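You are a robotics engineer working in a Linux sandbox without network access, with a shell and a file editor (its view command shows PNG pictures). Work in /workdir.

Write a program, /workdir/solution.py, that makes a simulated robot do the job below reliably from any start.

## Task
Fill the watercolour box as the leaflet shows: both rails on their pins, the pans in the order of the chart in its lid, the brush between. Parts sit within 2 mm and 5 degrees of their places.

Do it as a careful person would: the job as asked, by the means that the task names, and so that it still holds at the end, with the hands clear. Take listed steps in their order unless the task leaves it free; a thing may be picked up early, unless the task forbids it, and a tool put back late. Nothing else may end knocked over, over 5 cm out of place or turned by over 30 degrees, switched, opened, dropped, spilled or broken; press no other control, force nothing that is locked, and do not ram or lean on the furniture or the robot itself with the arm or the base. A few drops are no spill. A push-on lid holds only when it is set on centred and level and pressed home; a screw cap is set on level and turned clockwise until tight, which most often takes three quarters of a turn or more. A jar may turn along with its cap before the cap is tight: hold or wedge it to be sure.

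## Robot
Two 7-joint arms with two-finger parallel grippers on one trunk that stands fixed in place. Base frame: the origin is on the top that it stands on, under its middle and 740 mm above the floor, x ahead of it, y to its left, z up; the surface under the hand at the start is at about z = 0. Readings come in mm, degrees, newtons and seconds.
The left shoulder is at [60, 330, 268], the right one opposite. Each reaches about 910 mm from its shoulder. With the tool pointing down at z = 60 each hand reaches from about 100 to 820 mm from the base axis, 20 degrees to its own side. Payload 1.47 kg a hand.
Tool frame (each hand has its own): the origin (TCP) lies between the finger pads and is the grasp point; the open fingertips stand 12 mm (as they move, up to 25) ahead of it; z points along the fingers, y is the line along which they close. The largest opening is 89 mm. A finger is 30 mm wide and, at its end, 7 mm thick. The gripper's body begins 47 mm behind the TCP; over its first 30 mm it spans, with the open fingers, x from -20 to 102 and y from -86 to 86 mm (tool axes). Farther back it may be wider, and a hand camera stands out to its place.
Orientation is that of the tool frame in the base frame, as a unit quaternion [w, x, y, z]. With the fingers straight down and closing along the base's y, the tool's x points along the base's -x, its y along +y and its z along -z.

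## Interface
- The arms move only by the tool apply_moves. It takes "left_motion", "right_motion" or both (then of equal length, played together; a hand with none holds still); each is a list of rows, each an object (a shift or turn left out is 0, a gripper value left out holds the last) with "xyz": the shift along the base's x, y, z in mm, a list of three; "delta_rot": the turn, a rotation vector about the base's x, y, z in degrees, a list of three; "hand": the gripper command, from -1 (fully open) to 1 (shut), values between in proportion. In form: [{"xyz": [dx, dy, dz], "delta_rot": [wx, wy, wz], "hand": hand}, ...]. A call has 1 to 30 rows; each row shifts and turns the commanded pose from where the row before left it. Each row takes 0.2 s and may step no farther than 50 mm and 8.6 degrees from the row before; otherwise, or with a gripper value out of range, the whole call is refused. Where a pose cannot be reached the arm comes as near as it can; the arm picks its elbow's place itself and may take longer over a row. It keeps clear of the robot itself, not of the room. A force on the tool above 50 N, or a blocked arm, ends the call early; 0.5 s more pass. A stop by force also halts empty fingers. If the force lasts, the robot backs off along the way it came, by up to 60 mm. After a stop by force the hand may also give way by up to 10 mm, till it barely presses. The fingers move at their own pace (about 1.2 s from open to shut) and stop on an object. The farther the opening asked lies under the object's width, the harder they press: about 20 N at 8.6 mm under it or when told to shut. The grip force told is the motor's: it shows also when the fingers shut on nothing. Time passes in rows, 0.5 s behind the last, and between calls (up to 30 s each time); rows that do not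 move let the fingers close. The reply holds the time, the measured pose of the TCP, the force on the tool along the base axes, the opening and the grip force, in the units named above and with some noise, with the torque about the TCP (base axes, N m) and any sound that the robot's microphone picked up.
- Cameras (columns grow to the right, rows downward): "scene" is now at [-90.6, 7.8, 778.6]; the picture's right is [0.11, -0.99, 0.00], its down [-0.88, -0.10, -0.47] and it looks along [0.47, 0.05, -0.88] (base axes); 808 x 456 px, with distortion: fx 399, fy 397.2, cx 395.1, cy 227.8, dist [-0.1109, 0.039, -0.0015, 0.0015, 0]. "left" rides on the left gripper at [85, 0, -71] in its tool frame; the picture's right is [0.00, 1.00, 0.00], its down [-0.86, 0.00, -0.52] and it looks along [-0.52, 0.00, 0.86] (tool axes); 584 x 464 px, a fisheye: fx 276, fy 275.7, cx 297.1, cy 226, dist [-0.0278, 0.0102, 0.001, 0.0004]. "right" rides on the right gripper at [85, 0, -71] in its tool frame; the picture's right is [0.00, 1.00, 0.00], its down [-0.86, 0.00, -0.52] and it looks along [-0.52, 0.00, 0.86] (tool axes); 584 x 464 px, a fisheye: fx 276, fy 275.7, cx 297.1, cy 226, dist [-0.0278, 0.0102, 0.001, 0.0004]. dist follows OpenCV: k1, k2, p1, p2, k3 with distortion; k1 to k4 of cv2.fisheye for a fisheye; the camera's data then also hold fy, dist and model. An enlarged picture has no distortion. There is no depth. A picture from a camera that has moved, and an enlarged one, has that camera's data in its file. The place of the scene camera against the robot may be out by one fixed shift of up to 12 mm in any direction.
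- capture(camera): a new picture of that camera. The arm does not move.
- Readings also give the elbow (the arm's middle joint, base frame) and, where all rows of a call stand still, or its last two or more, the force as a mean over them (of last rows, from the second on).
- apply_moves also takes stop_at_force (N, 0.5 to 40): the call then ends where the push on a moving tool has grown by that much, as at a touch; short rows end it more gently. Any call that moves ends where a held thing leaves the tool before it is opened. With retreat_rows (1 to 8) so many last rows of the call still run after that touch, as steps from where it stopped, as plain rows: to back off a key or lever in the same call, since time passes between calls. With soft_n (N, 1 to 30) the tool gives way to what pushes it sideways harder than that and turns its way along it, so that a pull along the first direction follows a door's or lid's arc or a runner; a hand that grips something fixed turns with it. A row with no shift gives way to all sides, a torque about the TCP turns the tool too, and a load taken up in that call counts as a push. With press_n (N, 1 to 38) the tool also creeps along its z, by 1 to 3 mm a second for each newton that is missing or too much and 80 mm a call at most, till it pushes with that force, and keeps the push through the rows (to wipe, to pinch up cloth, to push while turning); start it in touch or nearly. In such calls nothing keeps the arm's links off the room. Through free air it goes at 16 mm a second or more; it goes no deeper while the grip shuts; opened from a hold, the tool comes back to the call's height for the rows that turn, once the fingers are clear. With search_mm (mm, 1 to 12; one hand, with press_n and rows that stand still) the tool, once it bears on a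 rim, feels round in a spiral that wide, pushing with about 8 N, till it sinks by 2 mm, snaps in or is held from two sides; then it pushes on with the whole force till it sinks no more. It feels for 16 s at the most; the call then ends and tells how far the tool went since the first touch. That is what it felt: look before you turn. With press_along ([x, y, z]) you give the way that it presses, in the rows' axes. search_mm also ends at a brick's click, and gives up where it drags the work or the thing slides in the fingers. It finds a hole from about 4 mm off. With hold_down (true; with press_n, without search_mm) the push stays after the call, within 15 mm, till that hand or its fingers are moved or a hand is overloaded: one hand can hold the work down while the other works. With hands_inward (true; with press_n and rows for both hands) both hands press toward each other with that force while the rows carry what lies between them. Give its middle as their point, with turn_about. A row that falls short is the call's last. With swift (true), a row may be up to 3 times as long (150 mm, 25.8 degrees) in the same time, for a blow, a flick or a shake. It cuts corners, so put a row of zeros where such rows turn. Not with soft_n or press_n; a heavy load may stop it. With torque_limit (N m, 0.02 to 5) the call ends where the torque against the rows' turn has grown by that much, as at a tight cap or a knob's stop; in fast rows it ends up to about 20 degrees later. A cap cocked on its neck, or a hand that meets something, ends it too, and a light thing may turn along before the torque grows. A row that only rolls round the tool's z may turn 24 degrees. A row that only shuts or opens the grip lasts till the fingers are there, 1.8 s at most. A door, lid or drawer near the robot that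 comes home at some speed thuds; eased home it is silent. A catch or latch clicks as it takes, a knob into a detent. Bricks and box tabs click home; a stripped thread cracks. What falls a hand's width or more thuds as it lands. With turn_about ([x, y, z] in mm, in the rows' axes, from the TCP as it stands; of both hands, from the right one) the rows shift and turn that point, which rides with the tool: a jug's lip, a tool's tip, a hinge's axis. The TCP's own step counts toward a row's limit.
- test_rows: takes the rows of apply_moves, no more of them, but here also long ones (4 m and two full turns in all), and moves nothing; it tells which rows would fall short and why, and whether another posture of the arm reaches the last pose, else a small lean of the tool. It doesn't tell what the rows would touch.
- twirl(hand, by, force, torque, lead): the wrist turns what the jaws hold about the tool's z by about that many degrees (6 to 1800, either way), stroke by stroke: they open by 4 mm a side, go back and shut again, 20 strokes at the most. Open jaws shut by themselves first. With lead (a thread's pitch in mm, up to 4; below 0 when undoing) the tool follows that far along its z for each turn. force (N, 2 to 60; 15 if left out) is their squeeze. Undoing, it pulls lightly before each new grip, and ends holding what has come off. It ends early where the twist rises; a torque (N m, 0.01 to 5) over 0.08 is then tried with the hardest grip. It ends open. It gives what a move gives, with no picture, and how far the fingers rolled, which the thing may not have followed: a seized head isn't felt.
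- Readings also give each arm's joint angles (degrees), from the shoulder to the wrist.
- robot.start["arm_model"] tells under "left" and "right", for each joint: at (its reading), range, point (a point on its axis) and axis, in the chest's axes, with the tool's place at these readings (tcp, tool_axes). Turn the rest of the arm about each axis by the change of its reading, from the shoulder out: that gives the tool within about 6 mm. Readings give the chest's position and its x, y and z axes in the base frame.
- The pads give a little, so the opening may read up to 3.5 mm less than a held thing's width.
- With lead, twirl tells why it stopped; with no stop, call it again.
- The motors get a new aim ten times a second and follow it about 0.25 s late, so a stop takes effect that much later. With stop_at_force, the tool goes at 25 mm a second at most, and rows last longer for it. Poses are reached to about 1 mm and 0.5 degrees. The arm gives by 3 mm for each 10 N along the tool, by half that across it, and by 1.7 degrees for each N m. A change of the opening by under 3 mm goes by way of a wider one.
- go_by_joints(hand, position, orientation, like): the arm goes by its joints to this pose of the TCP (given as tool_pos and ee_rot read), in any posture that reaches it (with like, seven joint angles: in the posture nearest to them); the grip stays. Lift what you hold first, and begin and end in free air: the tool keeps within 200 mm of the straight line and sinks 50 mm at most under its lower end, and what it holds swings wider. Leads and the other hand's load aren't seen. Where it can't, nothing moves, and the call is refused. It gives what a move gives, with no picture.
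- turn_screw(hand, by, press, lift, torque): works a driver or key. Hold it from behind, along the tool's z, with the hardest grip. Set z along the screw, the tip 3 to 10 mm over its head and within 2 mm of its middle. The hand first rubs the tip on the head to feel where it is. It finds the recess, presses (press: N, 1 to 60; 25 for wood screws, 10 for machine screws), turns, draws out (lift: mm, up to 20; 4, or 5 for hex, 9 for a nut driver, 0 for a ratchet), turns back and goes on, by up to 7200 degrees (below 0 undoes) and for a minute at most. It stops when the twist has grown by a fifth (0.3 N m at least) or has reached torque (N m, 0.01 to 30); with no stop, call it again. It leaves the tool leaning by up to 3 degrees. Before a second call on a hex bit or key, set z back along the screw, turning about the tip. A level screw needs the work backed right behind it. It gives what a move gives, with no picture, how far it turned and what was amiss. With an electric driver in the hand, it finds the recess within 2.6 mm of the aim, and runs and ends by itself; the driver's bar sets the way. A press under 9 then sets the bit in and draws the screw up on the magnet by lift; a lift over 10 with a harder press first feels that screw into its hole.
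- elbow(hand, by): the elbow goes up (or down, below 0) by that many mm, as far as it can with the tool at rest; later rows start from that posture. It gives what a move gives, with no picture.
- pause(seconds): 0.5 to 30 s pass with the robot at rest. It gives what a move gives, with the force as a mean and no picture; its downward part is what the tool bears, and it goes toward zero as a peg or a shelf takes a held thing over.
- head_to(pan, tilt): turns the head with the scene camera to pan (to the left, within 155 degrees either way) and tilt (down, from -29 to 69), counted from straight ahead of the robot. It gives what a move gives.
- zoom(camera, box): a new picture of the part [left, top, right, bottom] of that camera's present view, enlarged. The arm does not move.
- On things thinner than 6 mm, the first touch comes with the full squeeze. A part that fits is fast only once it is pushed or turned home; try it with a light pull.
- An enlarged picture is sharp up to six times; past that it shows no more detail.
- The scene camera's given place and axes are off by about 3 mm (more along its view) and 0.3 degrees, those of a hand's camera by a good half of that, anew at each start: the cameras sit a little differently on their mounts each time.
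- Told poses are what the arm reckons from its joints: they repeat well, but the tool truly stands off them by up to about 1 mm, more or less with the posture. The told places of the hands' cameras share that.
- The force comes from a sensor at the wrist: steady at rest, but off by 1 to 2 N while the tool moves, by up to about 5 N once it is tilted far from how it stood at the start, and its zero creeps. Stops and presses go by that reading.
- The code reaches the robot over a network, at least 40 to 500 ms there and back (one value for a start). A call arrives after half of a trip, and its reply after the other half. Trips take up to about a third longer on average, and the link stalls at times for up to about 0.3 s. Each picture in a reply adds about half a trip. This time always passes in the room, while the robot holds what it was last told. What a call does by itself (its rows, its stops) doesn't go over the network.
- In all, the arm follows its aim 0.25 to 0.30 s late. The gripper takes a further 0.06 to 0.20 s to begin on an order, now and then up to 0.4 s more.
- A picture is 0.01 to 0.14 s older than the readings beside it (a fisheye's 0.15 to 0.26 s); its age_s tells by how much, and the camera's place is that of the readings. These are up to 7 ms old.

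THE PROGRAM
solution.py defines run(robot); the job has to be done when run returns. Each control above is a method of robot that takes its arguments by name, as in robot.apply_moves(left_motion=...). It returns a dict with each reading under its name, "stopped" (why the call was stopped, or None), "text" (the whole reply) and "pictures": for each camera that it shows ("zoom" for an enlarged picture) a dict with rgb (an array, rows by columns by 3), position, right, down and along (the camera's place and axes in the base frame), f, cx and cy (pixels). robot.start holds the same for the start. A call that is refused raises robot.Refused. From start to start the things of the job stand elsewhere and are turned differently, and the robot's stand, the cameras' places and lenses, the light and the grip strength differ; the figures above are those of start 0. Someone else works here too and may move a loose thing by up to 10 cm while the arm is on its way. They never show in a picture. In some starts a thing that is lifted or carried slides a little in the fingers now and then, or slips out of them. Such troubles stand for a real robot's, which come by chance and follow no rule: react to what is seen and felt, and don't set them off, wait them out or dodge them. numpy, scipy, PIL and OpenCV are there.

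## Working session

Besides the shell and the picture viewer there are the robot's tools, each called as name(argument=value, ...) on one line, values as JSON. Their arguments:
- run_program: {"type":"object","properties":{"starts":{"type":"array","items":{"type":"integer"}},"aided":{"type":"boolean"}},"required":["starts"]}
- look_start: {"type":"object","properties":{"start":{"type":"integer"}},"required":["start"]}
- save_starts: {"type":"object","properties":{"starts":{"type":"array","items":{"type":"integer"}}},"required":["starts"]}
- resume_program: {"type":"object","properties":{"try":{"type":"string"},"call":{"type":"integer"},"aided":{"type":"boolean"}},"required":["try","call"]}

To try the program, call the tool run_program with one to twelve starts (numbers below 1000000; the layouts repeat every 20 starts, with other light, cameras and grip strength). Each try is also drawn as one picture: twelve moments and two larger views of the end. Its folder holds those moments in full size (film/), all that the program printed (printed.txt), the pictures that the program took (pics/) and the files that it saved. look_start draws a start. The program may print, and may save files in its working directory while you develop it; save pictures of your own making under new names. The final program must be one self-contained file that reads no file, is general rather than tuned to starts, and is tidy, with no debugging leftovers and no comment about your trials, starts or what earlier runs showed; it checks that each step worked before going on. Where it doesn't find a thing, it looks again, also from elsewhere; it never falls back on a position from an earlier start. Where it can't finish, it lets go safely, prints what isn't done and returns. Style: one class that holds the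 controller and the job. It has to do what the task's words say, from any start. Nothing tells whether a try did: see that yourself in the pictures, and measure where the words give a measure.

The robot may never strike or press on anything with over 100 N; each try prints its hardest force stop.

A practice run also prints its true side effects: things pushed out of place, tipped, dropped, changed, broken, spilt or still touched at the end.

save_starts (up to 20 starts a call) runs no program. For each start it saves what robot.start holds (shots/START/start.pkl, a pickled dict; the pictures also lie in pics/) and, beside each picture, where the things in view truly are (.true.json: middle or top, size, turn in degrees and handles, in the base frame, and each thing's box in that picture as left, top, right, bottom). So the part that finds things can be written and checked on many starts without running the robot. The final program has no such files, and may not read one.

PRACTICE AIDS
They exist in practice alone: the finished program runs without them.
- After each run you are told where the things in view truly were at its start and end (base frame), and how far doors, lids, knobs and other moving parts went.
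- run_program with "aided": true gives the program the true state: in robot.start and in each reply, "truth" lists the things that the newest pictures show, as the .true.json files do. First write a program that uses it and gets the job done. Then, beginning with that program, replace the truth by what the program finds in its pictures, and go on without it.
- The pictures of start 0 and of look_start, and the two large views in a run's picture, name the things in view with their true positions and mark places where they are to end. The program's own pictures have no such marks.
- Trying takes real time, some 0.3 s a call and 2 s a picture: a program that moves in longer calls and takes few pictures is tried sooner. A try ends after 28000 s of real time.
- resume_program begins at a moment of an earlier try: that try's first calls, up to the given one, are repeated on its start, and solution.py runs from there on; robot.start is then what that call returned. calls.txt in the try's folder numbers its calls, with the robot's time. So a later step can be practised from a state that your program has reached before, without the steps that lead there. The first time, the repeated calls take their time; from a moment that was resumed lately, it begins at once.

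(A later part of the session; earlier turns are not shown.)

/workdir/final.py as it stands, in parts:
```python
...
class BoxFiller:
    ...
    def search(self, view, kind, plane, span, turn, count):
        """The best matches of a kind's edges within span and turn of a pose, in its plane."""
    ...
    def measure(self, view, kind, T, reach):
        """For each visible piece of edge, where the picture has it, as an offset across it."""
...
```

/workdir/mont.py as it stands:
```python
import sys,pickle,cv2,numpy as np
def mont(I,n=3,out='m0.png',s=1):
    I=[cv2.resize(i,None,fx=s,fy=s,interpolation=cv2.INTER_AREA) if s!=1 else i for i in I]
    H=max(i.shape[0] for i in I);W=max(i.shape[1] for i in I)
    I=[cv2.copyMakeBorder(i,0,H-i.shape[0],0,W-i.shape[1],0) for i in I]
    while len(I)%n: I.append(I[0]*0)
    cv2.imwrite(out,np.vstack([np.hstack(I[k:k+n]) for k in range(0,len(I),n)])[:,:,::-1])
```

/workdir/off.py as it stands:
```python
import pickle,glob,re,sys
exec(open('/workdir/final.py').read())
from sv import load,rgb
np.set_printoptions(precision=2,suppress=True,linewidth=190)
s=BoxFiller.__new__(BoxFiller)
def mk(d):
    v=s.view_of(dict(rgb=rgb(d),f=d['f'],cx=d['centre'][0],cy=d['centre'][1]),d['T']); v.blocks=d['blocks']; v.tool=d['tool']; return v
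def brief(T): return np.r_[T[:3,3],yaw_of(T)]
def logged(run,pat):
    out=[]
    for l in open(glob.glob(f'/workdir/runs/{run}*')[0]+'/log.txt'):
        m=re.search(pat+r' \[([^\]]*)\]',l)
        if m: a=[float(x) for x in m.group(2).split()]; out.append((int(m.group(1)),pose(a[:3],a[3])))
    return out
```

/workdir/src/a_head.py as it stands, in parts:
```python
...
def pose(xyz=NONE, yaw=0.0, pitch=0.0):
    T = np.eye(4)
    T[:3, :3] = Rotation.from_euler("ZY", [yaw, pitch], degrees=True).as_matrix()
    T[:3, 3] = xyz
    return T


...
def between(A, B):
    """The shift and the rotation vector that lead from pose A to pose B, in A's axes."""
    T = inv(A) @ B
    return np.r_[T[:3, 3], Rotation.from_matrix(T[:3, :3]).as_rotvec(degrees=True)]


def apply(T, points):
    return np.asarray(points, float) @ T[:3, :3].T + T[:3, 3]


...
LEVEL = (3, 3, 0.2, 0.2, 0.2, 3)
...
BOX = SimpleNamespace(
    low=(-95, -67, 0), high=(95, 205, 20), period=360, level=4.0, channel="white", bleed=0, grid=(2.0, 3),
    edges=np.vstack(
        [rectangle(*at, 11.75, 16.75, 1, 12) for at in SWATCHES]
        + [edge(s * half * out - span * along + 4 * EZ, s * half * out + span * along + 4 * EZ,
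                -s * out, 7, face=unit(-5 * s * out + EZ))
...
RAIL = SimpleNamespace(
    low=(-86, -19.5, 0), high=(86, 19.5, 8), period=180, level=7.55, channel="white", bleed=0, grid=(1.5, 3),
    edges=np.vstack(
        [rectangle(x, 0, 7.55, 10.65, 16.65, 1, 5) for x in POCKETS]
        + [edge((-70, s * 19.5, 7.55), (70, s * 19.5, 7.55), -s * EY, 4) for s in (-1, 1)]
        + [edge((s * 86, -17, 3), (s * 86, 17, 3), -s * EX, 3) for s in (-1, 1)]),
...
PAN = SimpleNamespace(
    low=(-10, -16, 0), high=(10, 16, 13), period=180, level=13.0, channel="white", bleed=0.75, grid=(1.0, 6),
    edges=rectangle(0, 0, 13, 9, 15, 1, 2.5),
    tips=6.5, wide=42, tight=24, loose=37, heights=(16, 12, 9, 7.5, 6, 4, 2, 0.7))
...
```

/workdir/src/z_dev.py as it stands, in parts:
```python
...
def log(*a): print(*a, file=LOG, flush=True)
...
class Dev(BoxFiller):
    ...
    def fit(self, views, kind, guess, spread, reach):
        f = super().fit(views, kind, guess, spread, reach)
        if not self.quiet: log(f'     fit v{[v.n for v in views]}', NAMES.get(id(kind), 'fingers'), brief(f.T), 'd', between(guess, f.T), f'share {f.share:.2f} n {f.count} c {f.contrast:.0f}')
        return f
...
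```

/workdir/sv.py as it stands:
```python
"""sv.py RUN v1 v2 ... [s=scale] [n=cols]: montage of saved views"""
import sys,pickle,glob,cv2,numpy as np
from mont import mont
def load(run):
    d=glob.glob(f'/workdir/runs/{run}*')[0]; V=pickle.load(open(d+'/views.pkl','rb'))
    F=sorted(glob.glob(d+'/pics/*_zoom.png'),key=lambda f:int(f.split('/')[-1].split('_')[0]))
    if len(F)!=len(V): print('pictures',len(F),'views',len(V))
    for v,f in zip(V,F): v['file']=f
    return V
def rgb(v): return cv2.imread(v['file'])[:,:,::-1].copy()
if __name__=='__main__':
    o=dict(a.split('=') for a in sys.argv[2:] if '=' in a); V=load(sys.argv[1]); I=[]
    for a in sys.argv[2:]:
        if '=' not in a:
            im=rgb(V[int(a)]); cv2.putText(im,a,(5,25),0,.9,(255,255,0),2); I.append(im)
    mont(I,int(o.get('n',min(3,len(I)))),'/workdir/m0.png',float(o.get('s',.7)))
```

run_program(starts=[1,2,3,5])

```text
start 1: the program ran to its end; ended at 685 s after 547 calls; force stops 0; side effects: none; picture: runs/017_start1/film.png
truly, at the start (base frame, mm): watercolour box middle [274.0, 62.0, 10.0], turned -89.0 degrees; pan rail middle [432.0, 276.0, 4.0], turned -91.0 degrees; pan rail middle [438.0, -147.0, 4.0], turned -80.0 degrees; yellow paint pan middle [309.0, 276.0, 7.0], turned -82.0 degrees; orange paint pan middle [368.0, -96.0, 7.0], turned -95.0 degrees; red paint pan middle [298.0, -182.0, 7.0], turned -76.0 degrees; pink paint pan middle [142.0, 122.0, 7.0], turned -152.0 degrees; purple paint pan middle [370.0, 268.0, 7.0], turned -99.0 degrees; blue paint pan middle [152.0, -11.0, 7.0], turned -57.0 degrees; teal paint pan middle [142.0, -71.0, 7.0], turned -127.0 degrees; green paint pan middle [361.0, 217.0, 7.0], turned -84.0 degrees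; beige paint pan middle [184.0, 225.0, 7.0], turned -82.0 degrees; brown paint pan middle [294.0, -110.0, 7.0], turned -90.0 degrees; grey paint pan middle [120.0, 216.0, 7.0], turned -121.0 degrees; black paint pan middle [236.0, -211.0, 7.0], turned -28.0 degrees; travel brush middle [499.0, 229.0, 17.0], turned -81.0 degrees
truly, at the end (base frame, mm): watercolour box middle [274.0, 62.0, 10.0], turned -89.0 degrees; pan rail middle [244.0, 62.0, 8.0], turned -89.0 degrees; pan rail middle [304.0, 62.0, 8.0], turned -89.0 degrees; yellow paint pan middle [303.0, 121.0, 14.0], turned -89.0 degrees; orange paint pan middle [303.0, 97.0, 14.0], turned -89.0 degrees; red paint pan middle [303.0, 74.0, 14.0], turned -89.0 degrees; pink paint pan middle [304.0, 50.0, 14.0], turned -89.0 degrees; purple paint pan middle [305.0, 27.0, 14.0], turned -89.0 degrees; blue paint pan middle [305.0, 3.0, 14.0], turned -89.0 degrees; teal paint pan middle [243.0, 120.0, 14.0], turned -89.0 degrees; green paint pan middle [243.0, 97.0, 14.0], turned -89.0 degrees; beige paint pan middle [244.0, 73.0, 14.0], turned -89.0 degrees; brown paint pan middle [244.0, 50.0, 14.0], turned -89.0 degrees; grey paint pan middle [120.0, 216.0, 7.0], turned -121.0 degrees; black paint pan middle [236.0, -211.0, 7.0], turned -28.0 degrees; travel brush middle [499.0, 229.0, 17.0], turned -81.0 degrees
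pan 7: a thing is no longer where it was seen
pan 11: no hand reaches pan 11
pan 11: no hand reaches pan 11
pan 11: no hand reaches pan 11
pan 11: no hand reaches pan 11
pan 11: no hand reaches pan 11
pan 11: no hand reaches pan 11
pan 11: no hand reaches pan 11
pan 11: no hand reaches pan 11
Not done: pan 11
calls 547 real 788 done 12

start 2: the program ran to its end; ended at 672 s after 538 calls; force stops 0; side effects: none; picture: runs/017_start2/film.png
truly, at the start (base frame, mm): watercolour box middle [267.0, 33.0, 10.0], turned -87.0 degrees; pan rail middle [431.0, 265.0, 4.0], turned -88.0 degrees; pan rail middle [476.0, -165.0, 4.0], turned -91.0 degrees; yellow paint pan middle [318.0, 285.0, 7.0], turned -77.0 degrees; orange paint pan middle [401.0, -116.0, 7.0], turned -109.0 degrees; red paint pan middle [180.0, -178.0, 7.0], turned -94.0 degrees; pink paint pan middle [233.0, 193.0, 7.0], turned -73.0 degrees; purple paint pan middle [371.0, 303.0, 7.0], turned -160.0 degrees; blue paint pan middle [224.0, -116.0, 7.0], turned -90.0 degrees; teal paint pan middle [121.0, -73.0, 7.0], turned -75.0 degrees; green paint pan middle [288.0, 160.0, 7.0], turned -83.0 degrees; beige paint pan middle [311.0, 240.0, 7.0], turned -104.0 degrees; brown paint pan middle [304.0, -127.0, 7.0], turned -101.0 degrees; grey paint pan middle [147.0, 272.0, 7.0], turned -66.0 degrees; black paint pan middle [280.0, -221.0, 7.0], turned -81.0 degrees; travel brush middle [490.0, 280.0, 17.0], turned -95.0 degrees
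truly, at the end (base frame, mm): watercolour box middle [267.0, 33.0, 10.0], turned -87.0 degrees; pan rail middle [298.0, 35.0, 8.0], turned -87.0 degrees; pan rail middle [237.0, 32.0, 8.0], turned -87.0 degrees; yellow paint pan middle [295.0, 93.0, 14.0], turned -87.0 degrees; orange paint pan middle [296.0, 70.0, 14.0], turned -87.0 degrees; red paint pan middle [297.0, 46.0, 14.0], turned -87.0 degrees; pink paint pan middle [298.0, 23.0, 14.0], turned -87.0 degrees; purple paint pan middle [300.0, 0.0, 14.0], turned 93.0 degrees; blue paint pan middle [301.0, -23.0, 14.0], turned -87.0 degrees; teal paint pan middle [234.0, 90.0, 14.0], turned -87.0 degrees; green paint pan middle [235.0, 67.0, 14.0], turned 93.0 degrees; beige paint pan middle [236.0, 44.0, 14.0], turned -87.0 degrees; brown paint pan middle [238.0, 20.0, 14.0], turned -87.0 degrees; grey paint pan middle [147.0, 272.0, 7.0], turned -66.0 degrees; black paint pan middle [280.0, -221.0, 7.0], turned -81.0 degrees; travel brush middle [490.0, 280.0, 17.0], turned -95.0 degrees
pan 11: no hand reaches pan 11
pan 11: no hand reaches pan 11
pan 11: no hand reaches pan 11
pan 11: no hand reaches pan 11
pan 11: no hand reaches pan 11
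pan 11: no hand reaches pan 11
pan 11: no hand reaches pan 11
pan 11: no hand reaches pan 11
Not done: pan 11
calls 538 real 759 done 12

start 3: the program ran to its end; ended at 684 s after 345 calls; force stops 0; side effects: none; picture: runs/017_start3/film.png
truly, at the start (base frame, mm): watercolour box middle [276.0, 44.0, 10.0], turned -83.0 degrees; pan rail middle [435.0, 263.0, 4.0], turned -90.0 degrees; pan rail middle [454.0, -144.0, 4.0], turned -108.0 degrees; yellow paint pan middle [321.0, 270.0, 7.0], turned -96.0 degrees; orange paint pan middle [364.0, -97.0, 7.0], turned -92.0 degrees; red paint pan middle [366.0, -205.0, 7.0], turned -85.0 degrees; pink paint pan middle [142.0, 146.0, 7.0], turned -57.0 degrees; purple paint pan middle [301.0, 316.0, 7.0], turned 158.0 degrees; blue paint pan middle [195.0, -113.0, 7.0], turned -95.0 degrees; teal paint pan middle [176.0, -157.0, 7.0], turned 22.0 degrees; green paint pan middle [357.0, 202.0, 7.0], turned -121.0 degrees; beige paint pan middle [276.0, 196.0, 7.0], turned -86.0 degrees; brown paint pan middle [279.0, -129.0, 7.0], turned -83.0 degrees; grey paint pan middle [163.0, 229.0, 7.0], turned -117.0 degrees; black paint pan middle [371.0, -138.0, 7.0], turned -69.0 degrees; travel brush middle [499.0, 248.0, 17.0], turned -85.0 degrees
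truly, at the end (base frame, mm): watercolour box middle [275.0, 44.0, 10.0], turned -83.0 degrees; pan rail middle [245.0, 40.0, 8.0], turned -83.0 degrees; pan rail middle [305.0, 48.0, 8.0], turned -83.0 degrees; yellow paint pan middle [299.0, 106.0, 14.0], turned -84.0 degrees; orange paint pan middle [301.0, 82.0, 14.0], turned 97.0 degrees; red paint pan middle [304.0, 59.0, 14.0], turned -83.0 degrees; pink paint pan middle [307.0, 36.0, 14.0], turned 97.0 degrees; purple paint pan middle [309.0, 13.0, 14.0], turned 97.0 degrees; blue paint pan middle [195.0, -113.0, 7.0], turned -95.0 degrees; teal paint pan middle [176.0, -157.0, 7.0], turned 22.0 degrees; green paint pan middle [357.0, 202.0, 7.0], turned -121.0 degrees; beige paint pan middle [276.0, 196.0, 7.0], turned -86.0 degrees; brown paint pan middle [279.0, -129.0, 7.0], turned -83.0 degrees; grey paint pan middle [163.0, 229.0, 7.0], turned -117.0 degrees; black paint pan middle [371.0, -138.0, 7.0], turned -69.0 degrees; travel brush middle [499.0, 248.0, 17.0], turned -85.0 degrees
rail 1: stopped in row 4 (right hand): the held thing left the tool; the commanded pose is now the measured one
pan 6: a thing is no longer where it was seen
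pan 6: a thing is no longer where it was seen
pan 6: a thing is no longer where it was seen
pan 6: a thing is no longer where it was seen
pan 6: a thing is no longer where it was seen
pan 6: a thing is no longer where it was seen
pan 6: a thing is no longer where it was seen
pan 6: a thing is no longer where it was seen
Not done: pan 6
calls 345 real 594 done 7

start 5: the program ran to its end; ended at 829 s after 569 calls; force stops 0; side effects: none; picture: runs/017_start5/film.png
truly, at the start (base frame, mm): watercolour box middle [247.0, 24.0, 10.0], turned -88.0 degrees; pan rail middle [439.0, 259.0, 4.0], turned -87.0 degrees; pan rail middle [444.0, -174.0, 4.0], turned -88.0 degrees; yellow paint pan middle [281.0, 317.0, 7.0], turned -86.0 degrees; orange paint pan middle [371.0, -98.0, 7.0], turned -93.0 degrees; red paint pan middle [280.0, -139.0, 7.0], turned -92.0 degrees; pink paint pan middle [160.0, 177.0, 7.0], turned -125.0 degrees; purple paint pan middle [326.0, 262.0, 7.0], turned -61.0 degrees; blue paint pan middle [142.0, 15.0, 7.0], turned -86.0 degrees; teal paint pan middle [191.0, -112.0, 7.0], turned -78.0 degrees; green paint pan middle [360.0, 196.0, 7.0], turned -137.0 degrees; beige paint pan middle [254.0, 220.0, 7.0], turned -118.0 degrees; brown paint pan middle [296.0, -100.0, 7.0], turned -93.0 degrees; grey paint pan middle [99.0, 218.0, 7.0], turned -124.0 degrees; black paint pan middle [378.0, -139.0, 7.0], turned -79.0 degrees; travel brush middle [497.0, 244.0, 17.0], turned -83.0 degrees
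truly, at the end (base frame, mm): watercolour box middle [247.0, 20.0, 10.0], turned -88.0 degrees; pan rail middle [217.0, 19.0, 8.0], turned -88.0 degrees; pan rail middle [277.0, 20.0, 8.0], turned -88.0 degrees; yellow paint pan middle [275.0, 78.0, 14.0], turned -88.0 degrees; orange paint pan middle [276.0, 55.0, 14.0], turned -88.0 degrees; red paint pan middle [277.0, 32.0, 14.0], turned -88.0 degrees; pink paint pan middle [277.0, 8.0, 14.0], turned 92.0 degrees; purple paint pan middle [279.0, -15.0, 14.0], turned -89.0 degrees; blue paint pan middle [279.0, -38.0, 14.0], turned -88.0 degrees; teal paint pan middle [215.0, 77.0, 14.0], turned -88.0 degrees; green paint pan middle [216.0, 53.0, 14.0], turned -88.0 degrees; beige paint pan middle [216.0, 30.0, 14.0], turned -88.0 degrees; brown paint pan middle [217.0, 7.0, 14.0], turned -88.0 degrees; grey paint pan middle [99.0, 218.0, 7.0], turned -124.0 degrees; black paint pan middle [378.0, -139.0, 7.0], turned -79.0 degrees; travel brush middle [497.0, 244.0, 17.0], turned -83.0 degrees
pan 11: no hand reaches pan 11
pan 11: no hand reaches pan 11
pan 11: no hand reaches pan 11
pan 11: no hand reaches pan 11
pan 11: no hand reaches pan 11
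pan 11: no hand reaches pan 11
pan 11: no hand reaches pan 11
pan 11: no hand reaches pan 11
Not done: pan 11
calls 569 real 888 done 12
```

```bash
cd /workdir; for s in 1 2 5; do grep -m1 -A17 "== pan 11" runs/017_start$s/log.txt | cut -c1-260 | grep -v loose | head -6; done; grep -m2 -A12 "== pan 6" runs/017_start3/log.txt | cut -c1-200 | head -24; grep -m1 -A9 "== pan 7" runs/017_start1/log.txt | cut -c1-200; grep -m2 -A16 "== rail 1" runs/017_start3/log.txt | cut -c1-200 | head -24; grep -h " held " runs/017*/log.txt | awk '{$1="";print}' | sed 's/share//' | paste - - | cut -c1-200
```

```text
== pan 11 call 440 t 606
   box v76 True [272.    60.88   0.   -89.35]
   unreachable right right hand would fall short: row 5, 6, 7, 8, 9, 10, 11, 12, 13, 14, 15, 16, 17, 18, 19, 20, 21 (row 5: the arm would meet the other arm; short by 58.0 mm and 3.0 degrees; another posture of the arm re
   unreachable right right hand would fall short: row 5, 6, 7, 8, 9, 10, 11, 12, 13, 14, 15, 16, 17, 18, 19, 20, 21 (row 5: the arm would meet the other arm; short by 54.0 mm and 14.0 degrees; another posture of the arm r
   unreachable right right hand would fall short: row 5, 6, 7, 8, 9, 10, 11, 12, 13, 14, 15, 16, 17, 18, 19, 20, 21 (row 5: the arm would meet the other arm; short by 55.0 mm and 14.0 degrees; another posture of the arm r
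   unreachable right right hand would fall short: row 5, 6, 7, 8, 9, 10, 11, 12, 13, 14, 15, 16, 17, 18, 19, 20, 21 (row 5: the arm would meet the other arm; short by 55.0 mm and 2.0 degrees; another posture of the arm re
== pan 11 call 431 t 580
   box v73 True [268.22  44.52   0.   -86.86]
   unreachable right right hand would fall short: row 5, 6, 7, 8, 9, 10, 11, 12, 13, 14, 15, 16, 17, 18, 19, 20, 21 (row 5: the arm would meet the other arm; short by 30.0 mm and 3.0 degrees; another posture of the arm re
   unreachable right right hand would fall short: row 5, 6, 7, 8, 9, 10, 11, 12, 13, 14, 15, 16, 17, 18, 19, 20, 21 (row 5: the arm would meet the other arm; short by 28.0 mm and 3.0 degrees; another posture of the arm re
   unreachable right right hand would fall short: row 5, 6, 7, 8, 9, 10, 11, 12, 13, 14, 15, 16, 17, 18, 19, 20, 21 (row 5: the arm would meet the other arm; short by 45.0 mm and 4.0 degrees; another posture of the arm re
   unreachable right right hand would fall short: row 5, 6, 7, 8, 9, 10, 11, 12, 13, 14, 15, 16, 17, 18, 19, 20, 21, 22 (row 5: the arm would meet the other arm; short by 51.0 mm and 4.0 degrees; another posture of the ar
== pan 11 call 462 t 683
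   box v76 True [245.57  20.78   0.   -88.32]
   unreachable right right hand would fall short: row 5, 6, 7, 8, 9, 10, 11, 12, 13, 14, 15, 16, 17, 18, 19, 20, 21 (row 5: the arm would meet the other arm; short by 79.0 mm and 3.0 degrees; another posture of the arm re
   unreachable right right hand would fall short: row 5, 6, 7, 8, 9, 10, 11, 12, 13, 14, 15, 16, 17, 18, 19, 20, 21 (row 5: the arm would meet the other arm; short by 75.0 mm and 19.0 degrees; another posture of the arm r
   unreachable right right hand would fall short: row 5, 6, 7, 8, 9, 10, 11, 12, 13, 14, 15, 16, 17, 18, 19, 20, 21 (row 5: the arm would meet the other arm; short by 75.0 mm and 18.0 degrees; another posture of the arm r
   unreachable right right hand would fall short: row 5, 6, 7, 8, 9, 10, 11, 12, 13, 14, 15, 16, 17, 18, 19, 20, 21, 22 (row 5: the arm would meet the other arm; short by 75.0 mm and 3.0 degrees; another posture of the ar
== pan 6 call 278 t 413
   box v46 True [275.27  38.41   0.   -83.44]
   loose pan 10 
   loose brush 1 [(499, 242, -86)]
   plan left final [ 197.   -118.08    0.    -94.83] grip [473.2  -73.22  31.4  -21.6    0.     0.  ] goal [312.26 -16.22   7.   -83.44] -29.186504718008905
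    grip 42 -> 42.4
     match v47 pan FAILED [ 197.   -118.08    0.    -94.83]
  TROUBLE 286 a thing is no longer where it was seen
== pan 6 call 287 t 432
   box v48 True [275.27  38.4    0.   -83.43]
   loose pan 10 
   loose brush 1 [(499, 242, -86)]
   plan left final [ 197.   -118.08    0.    -94.85] grip [473.2  -73.22  31.4  -21.62   0.     0.  ] goal [312.26 -16.23   7.   -83.43] -29.185240602186582
    grip 42 -> 42.4
     match v49 pan FAILED [ 197.   -118.08    0.    -94.85]
  TROUBLE 294 a thing is no longer where it was seen
== pan 6 call 295 t 456
   box v50 True [275.28  38.41   0.   -83.44]
   loose pan 10 
   loose brush 1 [(499, 242, -86)]
   plan left final [ 197.   -118.08    0.    -94.84] grip [473.2  -73.22  31.4  -21.62   0.     0.  ] goal [312.26 -16.22   7.   -83.44] -29.186917780450813
== pan 7 call 290 t 369
   box v49 True [272.11  60.87   0.   -89.35]
   loose pan 8 
   loose brush 1 [(498, 227, -82)]
   plan right final [ 139.27  -71.7     0.   -126.96] grip [270.19  72.94  31.4  -19.9    0.     0.  ] goal [240.94 119.02   7.   -89.35] 22.600820182005634
    grip 42 -> 42.2
     match v50 pan [ 142.01  -71.19   -0.2  -126.58] d [-2.06  1.88 -0.2  -0.    0.13  0.37] share 1.00 n 32
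     match v51 pan FAILED [ 142.01  -71.19   -0.2  -126.58]
  TROUBLE 301 a thing is no longer where it was seen
== pan 7 call 302 t 390
== rail 1 call 22 t 29
   box v3 True [278.68  38.52   0.   -83.22]
   loose rail 2 [(456, -150, 71), (437, 257, -90)]
   loose pan 15 
   loose brush 1 [(501, 242, -86)]
   plan right final [ 456.35 -150.19    0.   -108.16] grip [435.23  24.4   27.8   47.43   0.     0.  ] goal [308.96  42.12   4.   -83.22] 40.55957181847549
    grip 52.0 -> 52.4
     match v4 rail [ 454.55 -143.94   -0.07 -108.  ] d [-5.38 -3.66 -0.07  0.01  0.22  0.16] share 0.92 n 183
     match v5 rail [ 454.19 -144.27   -0.17 -108.01] d [ 0.43 -0.24 -0.09  0.05  0.07 -0.01] share 0.94 n 188
    descend c36 left 0.07 [-0.18 -0.15 -0.07 -0.07  0.09  0.22] F [0.21, -0.09, 0.19]
    grip 31.0 -> 38.9
   STOPPED 38 stopped in row 4 (right hand): the held thing left the tool; the commanded pose is now the measured one
  TROUBLE 38 stopped in row 4 (right hand): the held thing left the tool; the commanded pose is now the measured one
    grip 43.0 -> 43.2
== rail 1 call 40 t 57
   box v6 True [278.42  38.49   0.   -83.22]
   loose rail 2 [(454, -149, 71), (437, 257, -90)]
   loose pan 15 
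   loose brush 1 [(501, 242, -86)]
   plan right final [ 454.86 -149.72    0.   -108.53] grip [434.07  24.54  27.8   46.92   0.     0.  ] goal [308.71  42.09   4.   -83.22] 40.53875185840067
    grip 52.0 -> 52.4
     match v7 rail [ 453.   -143.65   -0.02 -108.37] d [-5.16 -3.69 -0.02  0.04  0.22  0.16] share 0.91 n 181
     match v8 rail [ 452.97 -143.67   -0.03 -108.36] d [ 0.03 -0.02 -0.02  0.05  0.09  0.02] share 0.95 n 190
    descend c56 left 0.13 [ 0.36 -0.09 -0.13  0.12  0.23  0.29] F [0.29, -0.06, 0.25]
 v6 [ 0.07 -0.21 0.21 -0.19 0.34 0.13]  0.86	 v11 [ 0.15 -0.06 -0.31 0.09 -0.07 -0.06]  0.91
 v17 [ 0.51 -0. -0.41 -0.14 -0.03 -0.27]  1.00	 v23 [ 0.19 -0.1 -0.64 -0.27 0.71 0.07]  1.00
 v29 [ 0.64 -0.04 -0.75 -0.15 0.24 0.08]  1.00	 v35 [ 1.08 -0.04 -0.99 -0.21 0.49 -0.08]  1.00
 v41 [-0.84 -0.02 -0.11 0.15 0.09 0.01]  1.00	 v47 [ 0.17 -0.05 -0.48 -0.4 0.99 -0.1 ]  1.00
 v56 [ 0.45 -0.02 -0.6 -0.22 0.08 -0.02]  1.00	 v62 [-0.05 -0.02 -0.53 0.08 0.09 0.02]  1.00
 v68 [ 0.52 -0.02 -0.81 -0.16 0.21 0.2 ]  1.00	 v74 [ 0.55 -0.04 -0.79 -0.28 -0.13 0.12]  1.00
 v6 [ 0.11 0.01 -0.03 -0.36 -0.41 -0.01]  0.76	 v11 [ 0.01 -0.19 -0.16 -0.19 0.28 0. ]  0.87
 v17 [ 1.27 -0.03 -1.4 0.02 0.45 -0.06]  1.00	 v23 [ 0.16 -0.08 -0.74 -0. 0.47 0.01]  1.00
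 v29 [-0.98 0.01 -1.16 0.15 -0.65 -0.18]  1.00	 v35 [ 0.69 -0.04 -1.1 -0.19 0.06 -0.15]  1.00
 v41 [-1.24 -0.03 -0.96 0.03 -0.25 0.1 ]  1.00	 v47 [-0.64 -0.02 -1.14 0.12 -0.58 -0.07]  0.94
 v53 [ 0.9 -0.05 -1.06 -0.13 0.59 -0.01]  1.00	 v59 [-1.14 0.01 -1.45 0.08 -0.5 0.05]  1.00
 v65 [ 1.03 -0.05 -1.36 -0.1 0.08 0.14]  1.00	 v71 [ 0.81 -0.09 -1.15 -0.28 0.37 0.11]  1.00
 38 stopped in row 4 (right hand): the held thing left the tool; the commanded pose is now the measured one	 38 stopped in row 4 (right hand): the held thing left the tool; the commanded pose is now t
 v9 [-0.29 -0.11 0.05 0.2 0.45 0.23]  0.91	 v14 [ 0.35 0.03 -0.08 0.43 -0.01 -0.1 ]  0.85
 v20 [ 0.04 0.1 -0.54 0.18 0.33 0.18]  1.00	 v26 [-0.22 0.07 0.06 0.34 1.44 -0. ]  1.00
 v32 [-0.7 0.06 -0.28 0.18 0.15 0.32]  1.00	 v38 [ 0.42 0.07 -0.81 -0.02 0.17 0.3 ]  1.00
 v44 [ 0.03 0.05 -0.12 0.11 0.15 -0.13]  1.00	 v6 [-0.43 -0.21 -0.23 -0.11 0.29 -0.16]  0.83
 v11 [-0.01 -0.07 -0.15 -0.16 -0.34 0.04]  0.85	 v17 [ 2.1 -0.01 -2.58 -0.24 -0.04 0.13]  1.00
 v26 [ 0.65 -0.03 -1.79 -0.1 0.23 0.09]  1.00	 v32 [ 1.29 -0.01 -1.91 -0.36 -0.05 0.03]  1.00
 v38 [ 1.65 -0.01 -2.43 -0.19 0.04 -0.07]  1.00	 v44 [ 1.66 0.04 -2.86 -0.15 -1.05 -0.34]  1.00
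 v50 [ 1.26 0.01 -1.85 -0.21 0.68 -0.02]  1.00	 v56 [ 1.63 0.02 -1.94 -0.18 -0.39 -0.08]  1.00
 v62 [ 1.14 -0.04 -2.42 -0.3 -1.5 0.2 ]  1.00	 v68 [ 2. -0. -2.55 -0.14 -0.28 0.08]  1.00
 v74 [ 1.23 0.03 -0.96 0.03 0.78 0.17]  1.00	
```

```bash
cd /workdir; python3 - <<'E'
from off import *
from mont import mont
A=load('017_start3'); B=load('017_start1'); mont([rgb(A[47]),rgb(B[50]),rgb(B[51])],3,'m0.png',.7)
for d,T,span,turn in((A[47],pose((197,-118.08,0),-94.83),22,12),(B[51],pose((142.01,-71.19,-.2),-126.58),4,0)):
    v=mk(d)
    for C in s.search(v,PAN,T,(span,span),turn,3):
        f=s.fit([v],PAN,C,LEVEL,2.5); print(between(T,C),between(T,f.T),f.share,f.count)
E
```

```text
[-5. -3.  0.  0.  0. -0.] [-5.06 -3.32 -0.01  0.   -0.01  0.09] 0.5 16
[19. -1.  0.  0.  0. -0.] [19.9  -0.61  0.   -0.    0.01  0.17] 0.375 12
[5. 8. 0. 0. 0. 6.] [ 2.55  7.74  0.   -0.01 -0.01  0.75] 0.28125 9
[ 2.  3.  0.  0.  0. -0.] [ 2.  3.  0.  0.  0. -0.] 0.0 0
[ 3. -4.  0.  0.  0. -0.] [ 3. -4.  0.  0.  0. -0.] 0.0 0
```

View /workdir/m0.png

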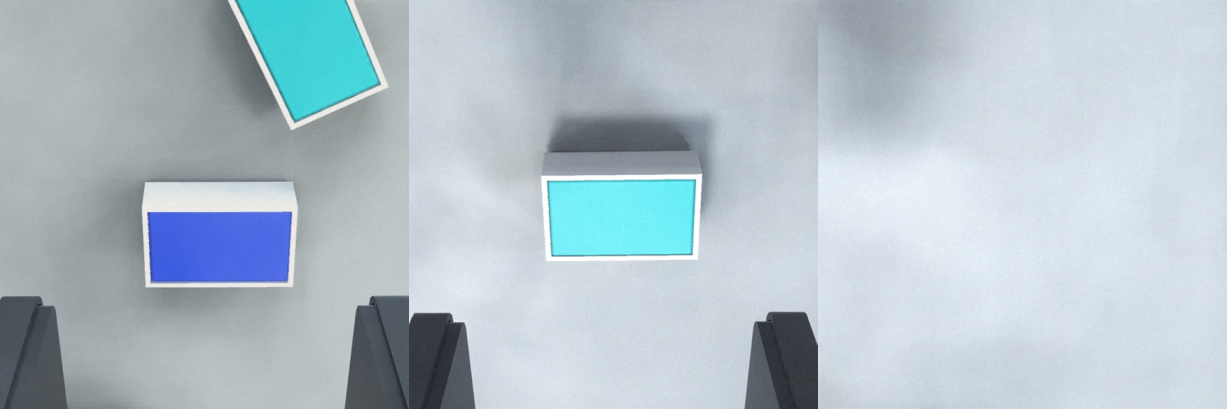

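```bash
cd /workdir; head -6 runs/017_start3/log.txt | cut -c1-200; grep -B1 -A3 "plan left" runs/017_start3/log.txt | grep match | head -8| cut -c1-200; python3 - <<'E'
from off import *
A=load('017_start3'); v=mk(A[47]); T=pose((197,-118.08,0),-94.83)@pose((-5,-3,0))
print(v.grey,v.f)
R=s.measure(v,PAN,T,2.5); print(np.c_[apply(inv(T),R[:,:3]),R[:,6:]][::2])
f=s.fit([v],PAN,T,(3,3,5,3,3,3),2.5); print(between(T,f.T),f.share)
E
```

```text
   box v0 True [278.49  38.49   0.   -83.22]
    grip 40 -> 39.6
     fit v[1] fingers [277.67  40.52 102.41 -83.51] d [ 2.27 -0.28 -2.21  0.01 -0.   -0.04] share 1.00 n 42 c 86
    grip 40 -> 40.4
     fit v[2] fingers [280.33  38.07  98.99 -83.22] d [-0.45  1.89  1.72 -0.01  0.   -0.05] share 1.00 n 42 c 96
== rail 1 call 22 t 29
     match v12 rail [434.78 262.99  -1.04 -90.08] d [-5.96 -3.12 -1.04  0.03 -0.33 -0.05] share 0.75 n 150
     match v13 rail [434.46 263.36  -2.   -90.13] d [-0.37 -0.33 -0.96 -0.02  0.3  -0.05] share 0.83 n 166
     match v47 pan FAILED [ 197.   -118.08    0.    -94.83]
     match v49 pan FAILED [ 197.   -118.08    0.    -94.85]
     match v51 pan FAILED [ 197.   -118.08    0.    -94.84]
     match v53 pan FAILED [ 196.99 -118.08    0.    -94.83]
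     match v55 pan FAILED [ 196.99 -118.08    0.    -94.84]
     match v57 pan FAILED [ 197.   -118.08    0.    -94.84]
[167. 176. 177.] 1161.9
[[ -9.   -11.7   13.    -0.45 145.51   0.15]
 [ -9.    -6.5   13.    -0.44 155.03   0.15]
 [ -9.    -1.3   13.    -0.42 154.64   0.15]
 [ -9.     3.9   13.    -0.43 159.69   0.15]
 [ -9.     9.1   13.    -0.46 148.43   0.15]
 [ -5.83 -15.    13.    -0.31 214.94   0.15]
 [ -1.17 -15.    13.    -0.33 211.56   0.15]
 [  3.5  -15.    13.    -0.34 212.57   0.15]
 [  9.   -11.7   13.    -0.04 196.67   0.15]
 [  9.    -6.5   13.    -0.03 201.56   0.15]
 [  9.    -1.3   13.    -0.06 218.5    0.15]
 [  9.     3.9   13.    -0.07 221.51   0.15]
 [  9.     9.1   13.    -0.06 235.95   0.15]
 [ -5.83  15.    13.    -0.33 222.54   0.15]
 [ -1.17  15.    13.    -0.33 225.42   0.15]
 [  3.5   15.    13.    -0.32 222.76   0.15]]
[-1.64 -0.07 -3.2  -0.08 -1.    0.14] 1.0
```

```bash
cd /workdir; grep -h fingers runs/01[5-7]*/log.txt | cut -c1-150 | sed 's/fingers \[[^]]*\]//' ; python3 - <<'E'
from off import *
from mont import mont
A=load('017_start3'); B=load('017_start5'); mont([rgb(A[1]),rgb(A[2]),rgb(B[1])],3,'m0.png',.8)
for d in (A[1],A[2],B[1],B[2]): print(d['blocks'][:2], d['f'])
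E
grep -m8 -n "" runs/017_start3/calls.txt | cut -c1-120; cat runs/017_start3/pics/009_zoom.json | head -c 900
```

```text
     fit v[1]  d [ 0.48  0.11  0.92 -0.01  0.    0.19] share 0.98 n 41 c 81
     fit v[2]  d [ 0.58  0.84 -1.06  0.01  0.   -0.06] share 1.00 n 42 c 93
     fit v[1]  d [-0.82 -1.99 -0.66  0.02  0.   -0.03] share 0.95 n 40 c 88
     fit v[2]  d [ 0.86 -0.35  2.22  0.02  0.   -0.12] share 0.98 n 41 c 99
  TROUBLE 174 the part has slid in the fingers
     fit v[1]  d [ 2.08 -0.34 -1.47  0.   -0.    0.01] share 0.95 n 40 c 55
     fit v[2]  d [ 1.79  0.31 -1.62  0.02  0.   -0.17] share 0.95 n 40 c 79
     fit v[1]  d [-0.83 -2.01 -0.64  0.02  0.   -0.03] share 0.98 n 41 c 88
     fit v[2]  d [ 0.84 -0.36  2.25  0.02  0.   -0.12] share 1.00 n 42 c 99
     fit v[1]  d [ 2.07 -0.35 -1.46  0.   -0.    0.01] share 0.95 n 40 c 54
     fit v[2]  d [ 1.79  0.31 -1.61  0.02  0.   -0.16] share 0.95 n 40 c 74
     fit v[1]  d [ 2.27 -0.28 -2.21  0.01 -0.   -0.04] share 1.00 n 42 c 86
     fit v[2]  d [-0.45  1.89  1.72 -0.01  0.   -0.05] share 1.00 n 42 c 96
     fit v[1]  d [ 1.43 -1.38  1.26 -0.    0.    0.02] share 0.86 n 36 c 52
     fit v[2]  d [-1.67  0.93 -0.15  0.   -0.   -0.02] share 0.90 n 38 c 61
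[] 907.7
[] 896.4
[] 896.4
[] 896.4
1:1 1.2 s head_to
2:2 1.6 s capture
3:3 2.9 s apply_moves
4:4 9.8 s apply_moves
5:5 12.1 s go_by_joints
6:6 17.4 s apply_moves
7:7 18.8 s go_by_joints
8:8 19.1 s zoomcat: runs/017_start3/pics/009_zoom.json: No such file or directory
```

View /workdir/m0.png

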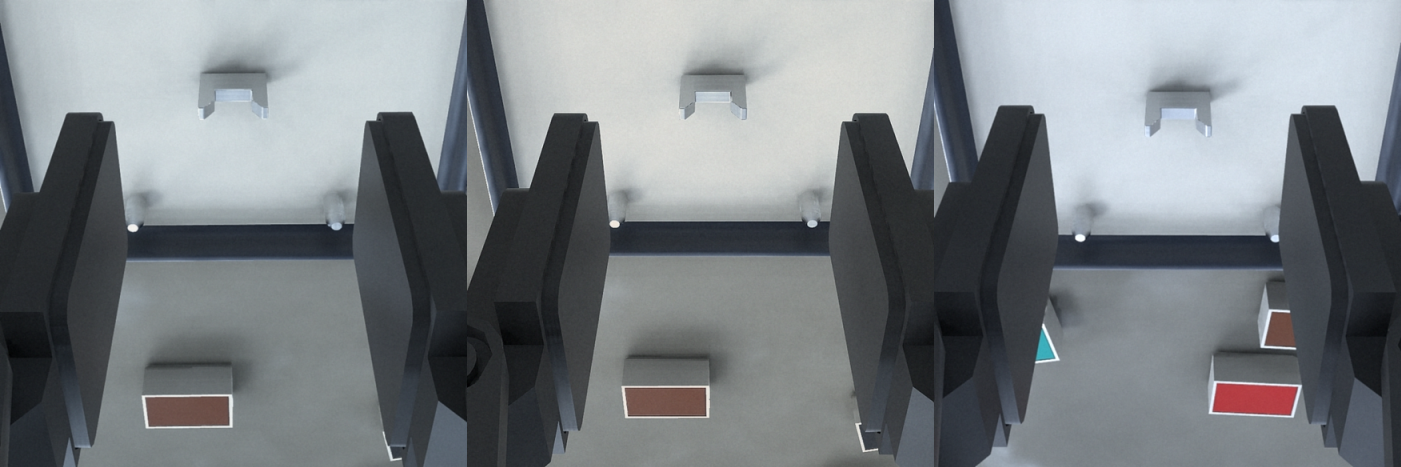

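```bash
cd /workdir; cat > cz.py <<'E'
from off import *
import collections
for run in sys.argv[1:]:
    V=load(run); hand=None; D=collections.defaultdict(list); k=0
    for l in open(glob.glob(f'/workdir/runs/{run}*')[0]+'/log.txt'):
        if ' plan ' in l: hand=l.split()[1]; k=0
        m=re.search(r'(match v|fit v\[)(\d+)\]? (box|rail|pan) \[([^\]]*)\]',l)
        if m and hand:
            a=[float(x) for x in m.group(4).split()]; z=a[2]; nm=m.group(3); kind=dict(box=BOX,rail=RAIL,pan=PAN)[nm]
            z0=0 if z<2 else 4 if z<5 else 7 if z<9 else z
            if nm=='rail' and z0==4: continue
            v=mk(V[int(m.group(2))]); T=pose((a[0],a[1],z0),a[3]); f=s.fit([v],kind,T,(3,3,5,.1,.1,2),2)
            if z0>9: nm='held'+nm
            if z0==7: nm='seated'
            if nm=='pan': k+=1; nm+=str(k)
            D[hand,nm].append(f.T[2,3]-z0)
    for h in('left','right'): print(run,h,*[f'{nm} {np.mean(x):.2f}±{np.std(x):.2f}' for (hh,nm),x in sorted(D.items()) if hh==h])
E
python3 cz.py 017_start1 017_start2 017_start3 017_start5
```

```text
017_start1 left box 0.25±0.19 heldpan -0.22±0.14 heldrail 0.01±0.00 pan1 -0.70±0.16 pan2 -0.30±0.01 rail 0.32±0.00 seated -0.49±0.20
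017_start1 right box -0.32±0.18 heldpan -0.65±0.16 heldrail -0.07±0.00 pan1 -1.15±0.25 pan2 -0.83±0.18 rail -0.41±0.11 seated -0.95±0.15
017_start2 left box -0.92±0.11 heldpan -1.25±0.22 heldrail -0.06±0.00 pan1 -2.43±0.22 pan2 -1.65±0.10 rail -0.89±0.01 seated -1.80±0.11
017_start2 right box -0.94±0.10 heldpan -1.04±0.21 heldrail -0.02±0.00 pan1 -1.69±0.30 pan2 -1.50±0.26 rail -0.81±0.07 seated -1.38±0.10
017_start3 left box -1.76±0.00 heldrail -0.02±0.00 rail -2.15±0.09
017_start3 right box -0.10±0.10 heldpan -0.33±0.30 heldrail -0.10±0.00 pan1 -0.95±0.30 pan2 -0.48±0.18 rail -0.15±0.07 seated -0.60±0.14
017_start5 left box -0.51±0.10 heldrail -0.06±0.00 rail -0.33±0.01
017_start5 right box -1.71±0.25 heldpan -2.03±0.45 heldrail 0.02±0.00 pan1 -2.67±0.24 pan2 -2.24±0.28 rail -1.58±0.03 seated -2.18±0.21
```

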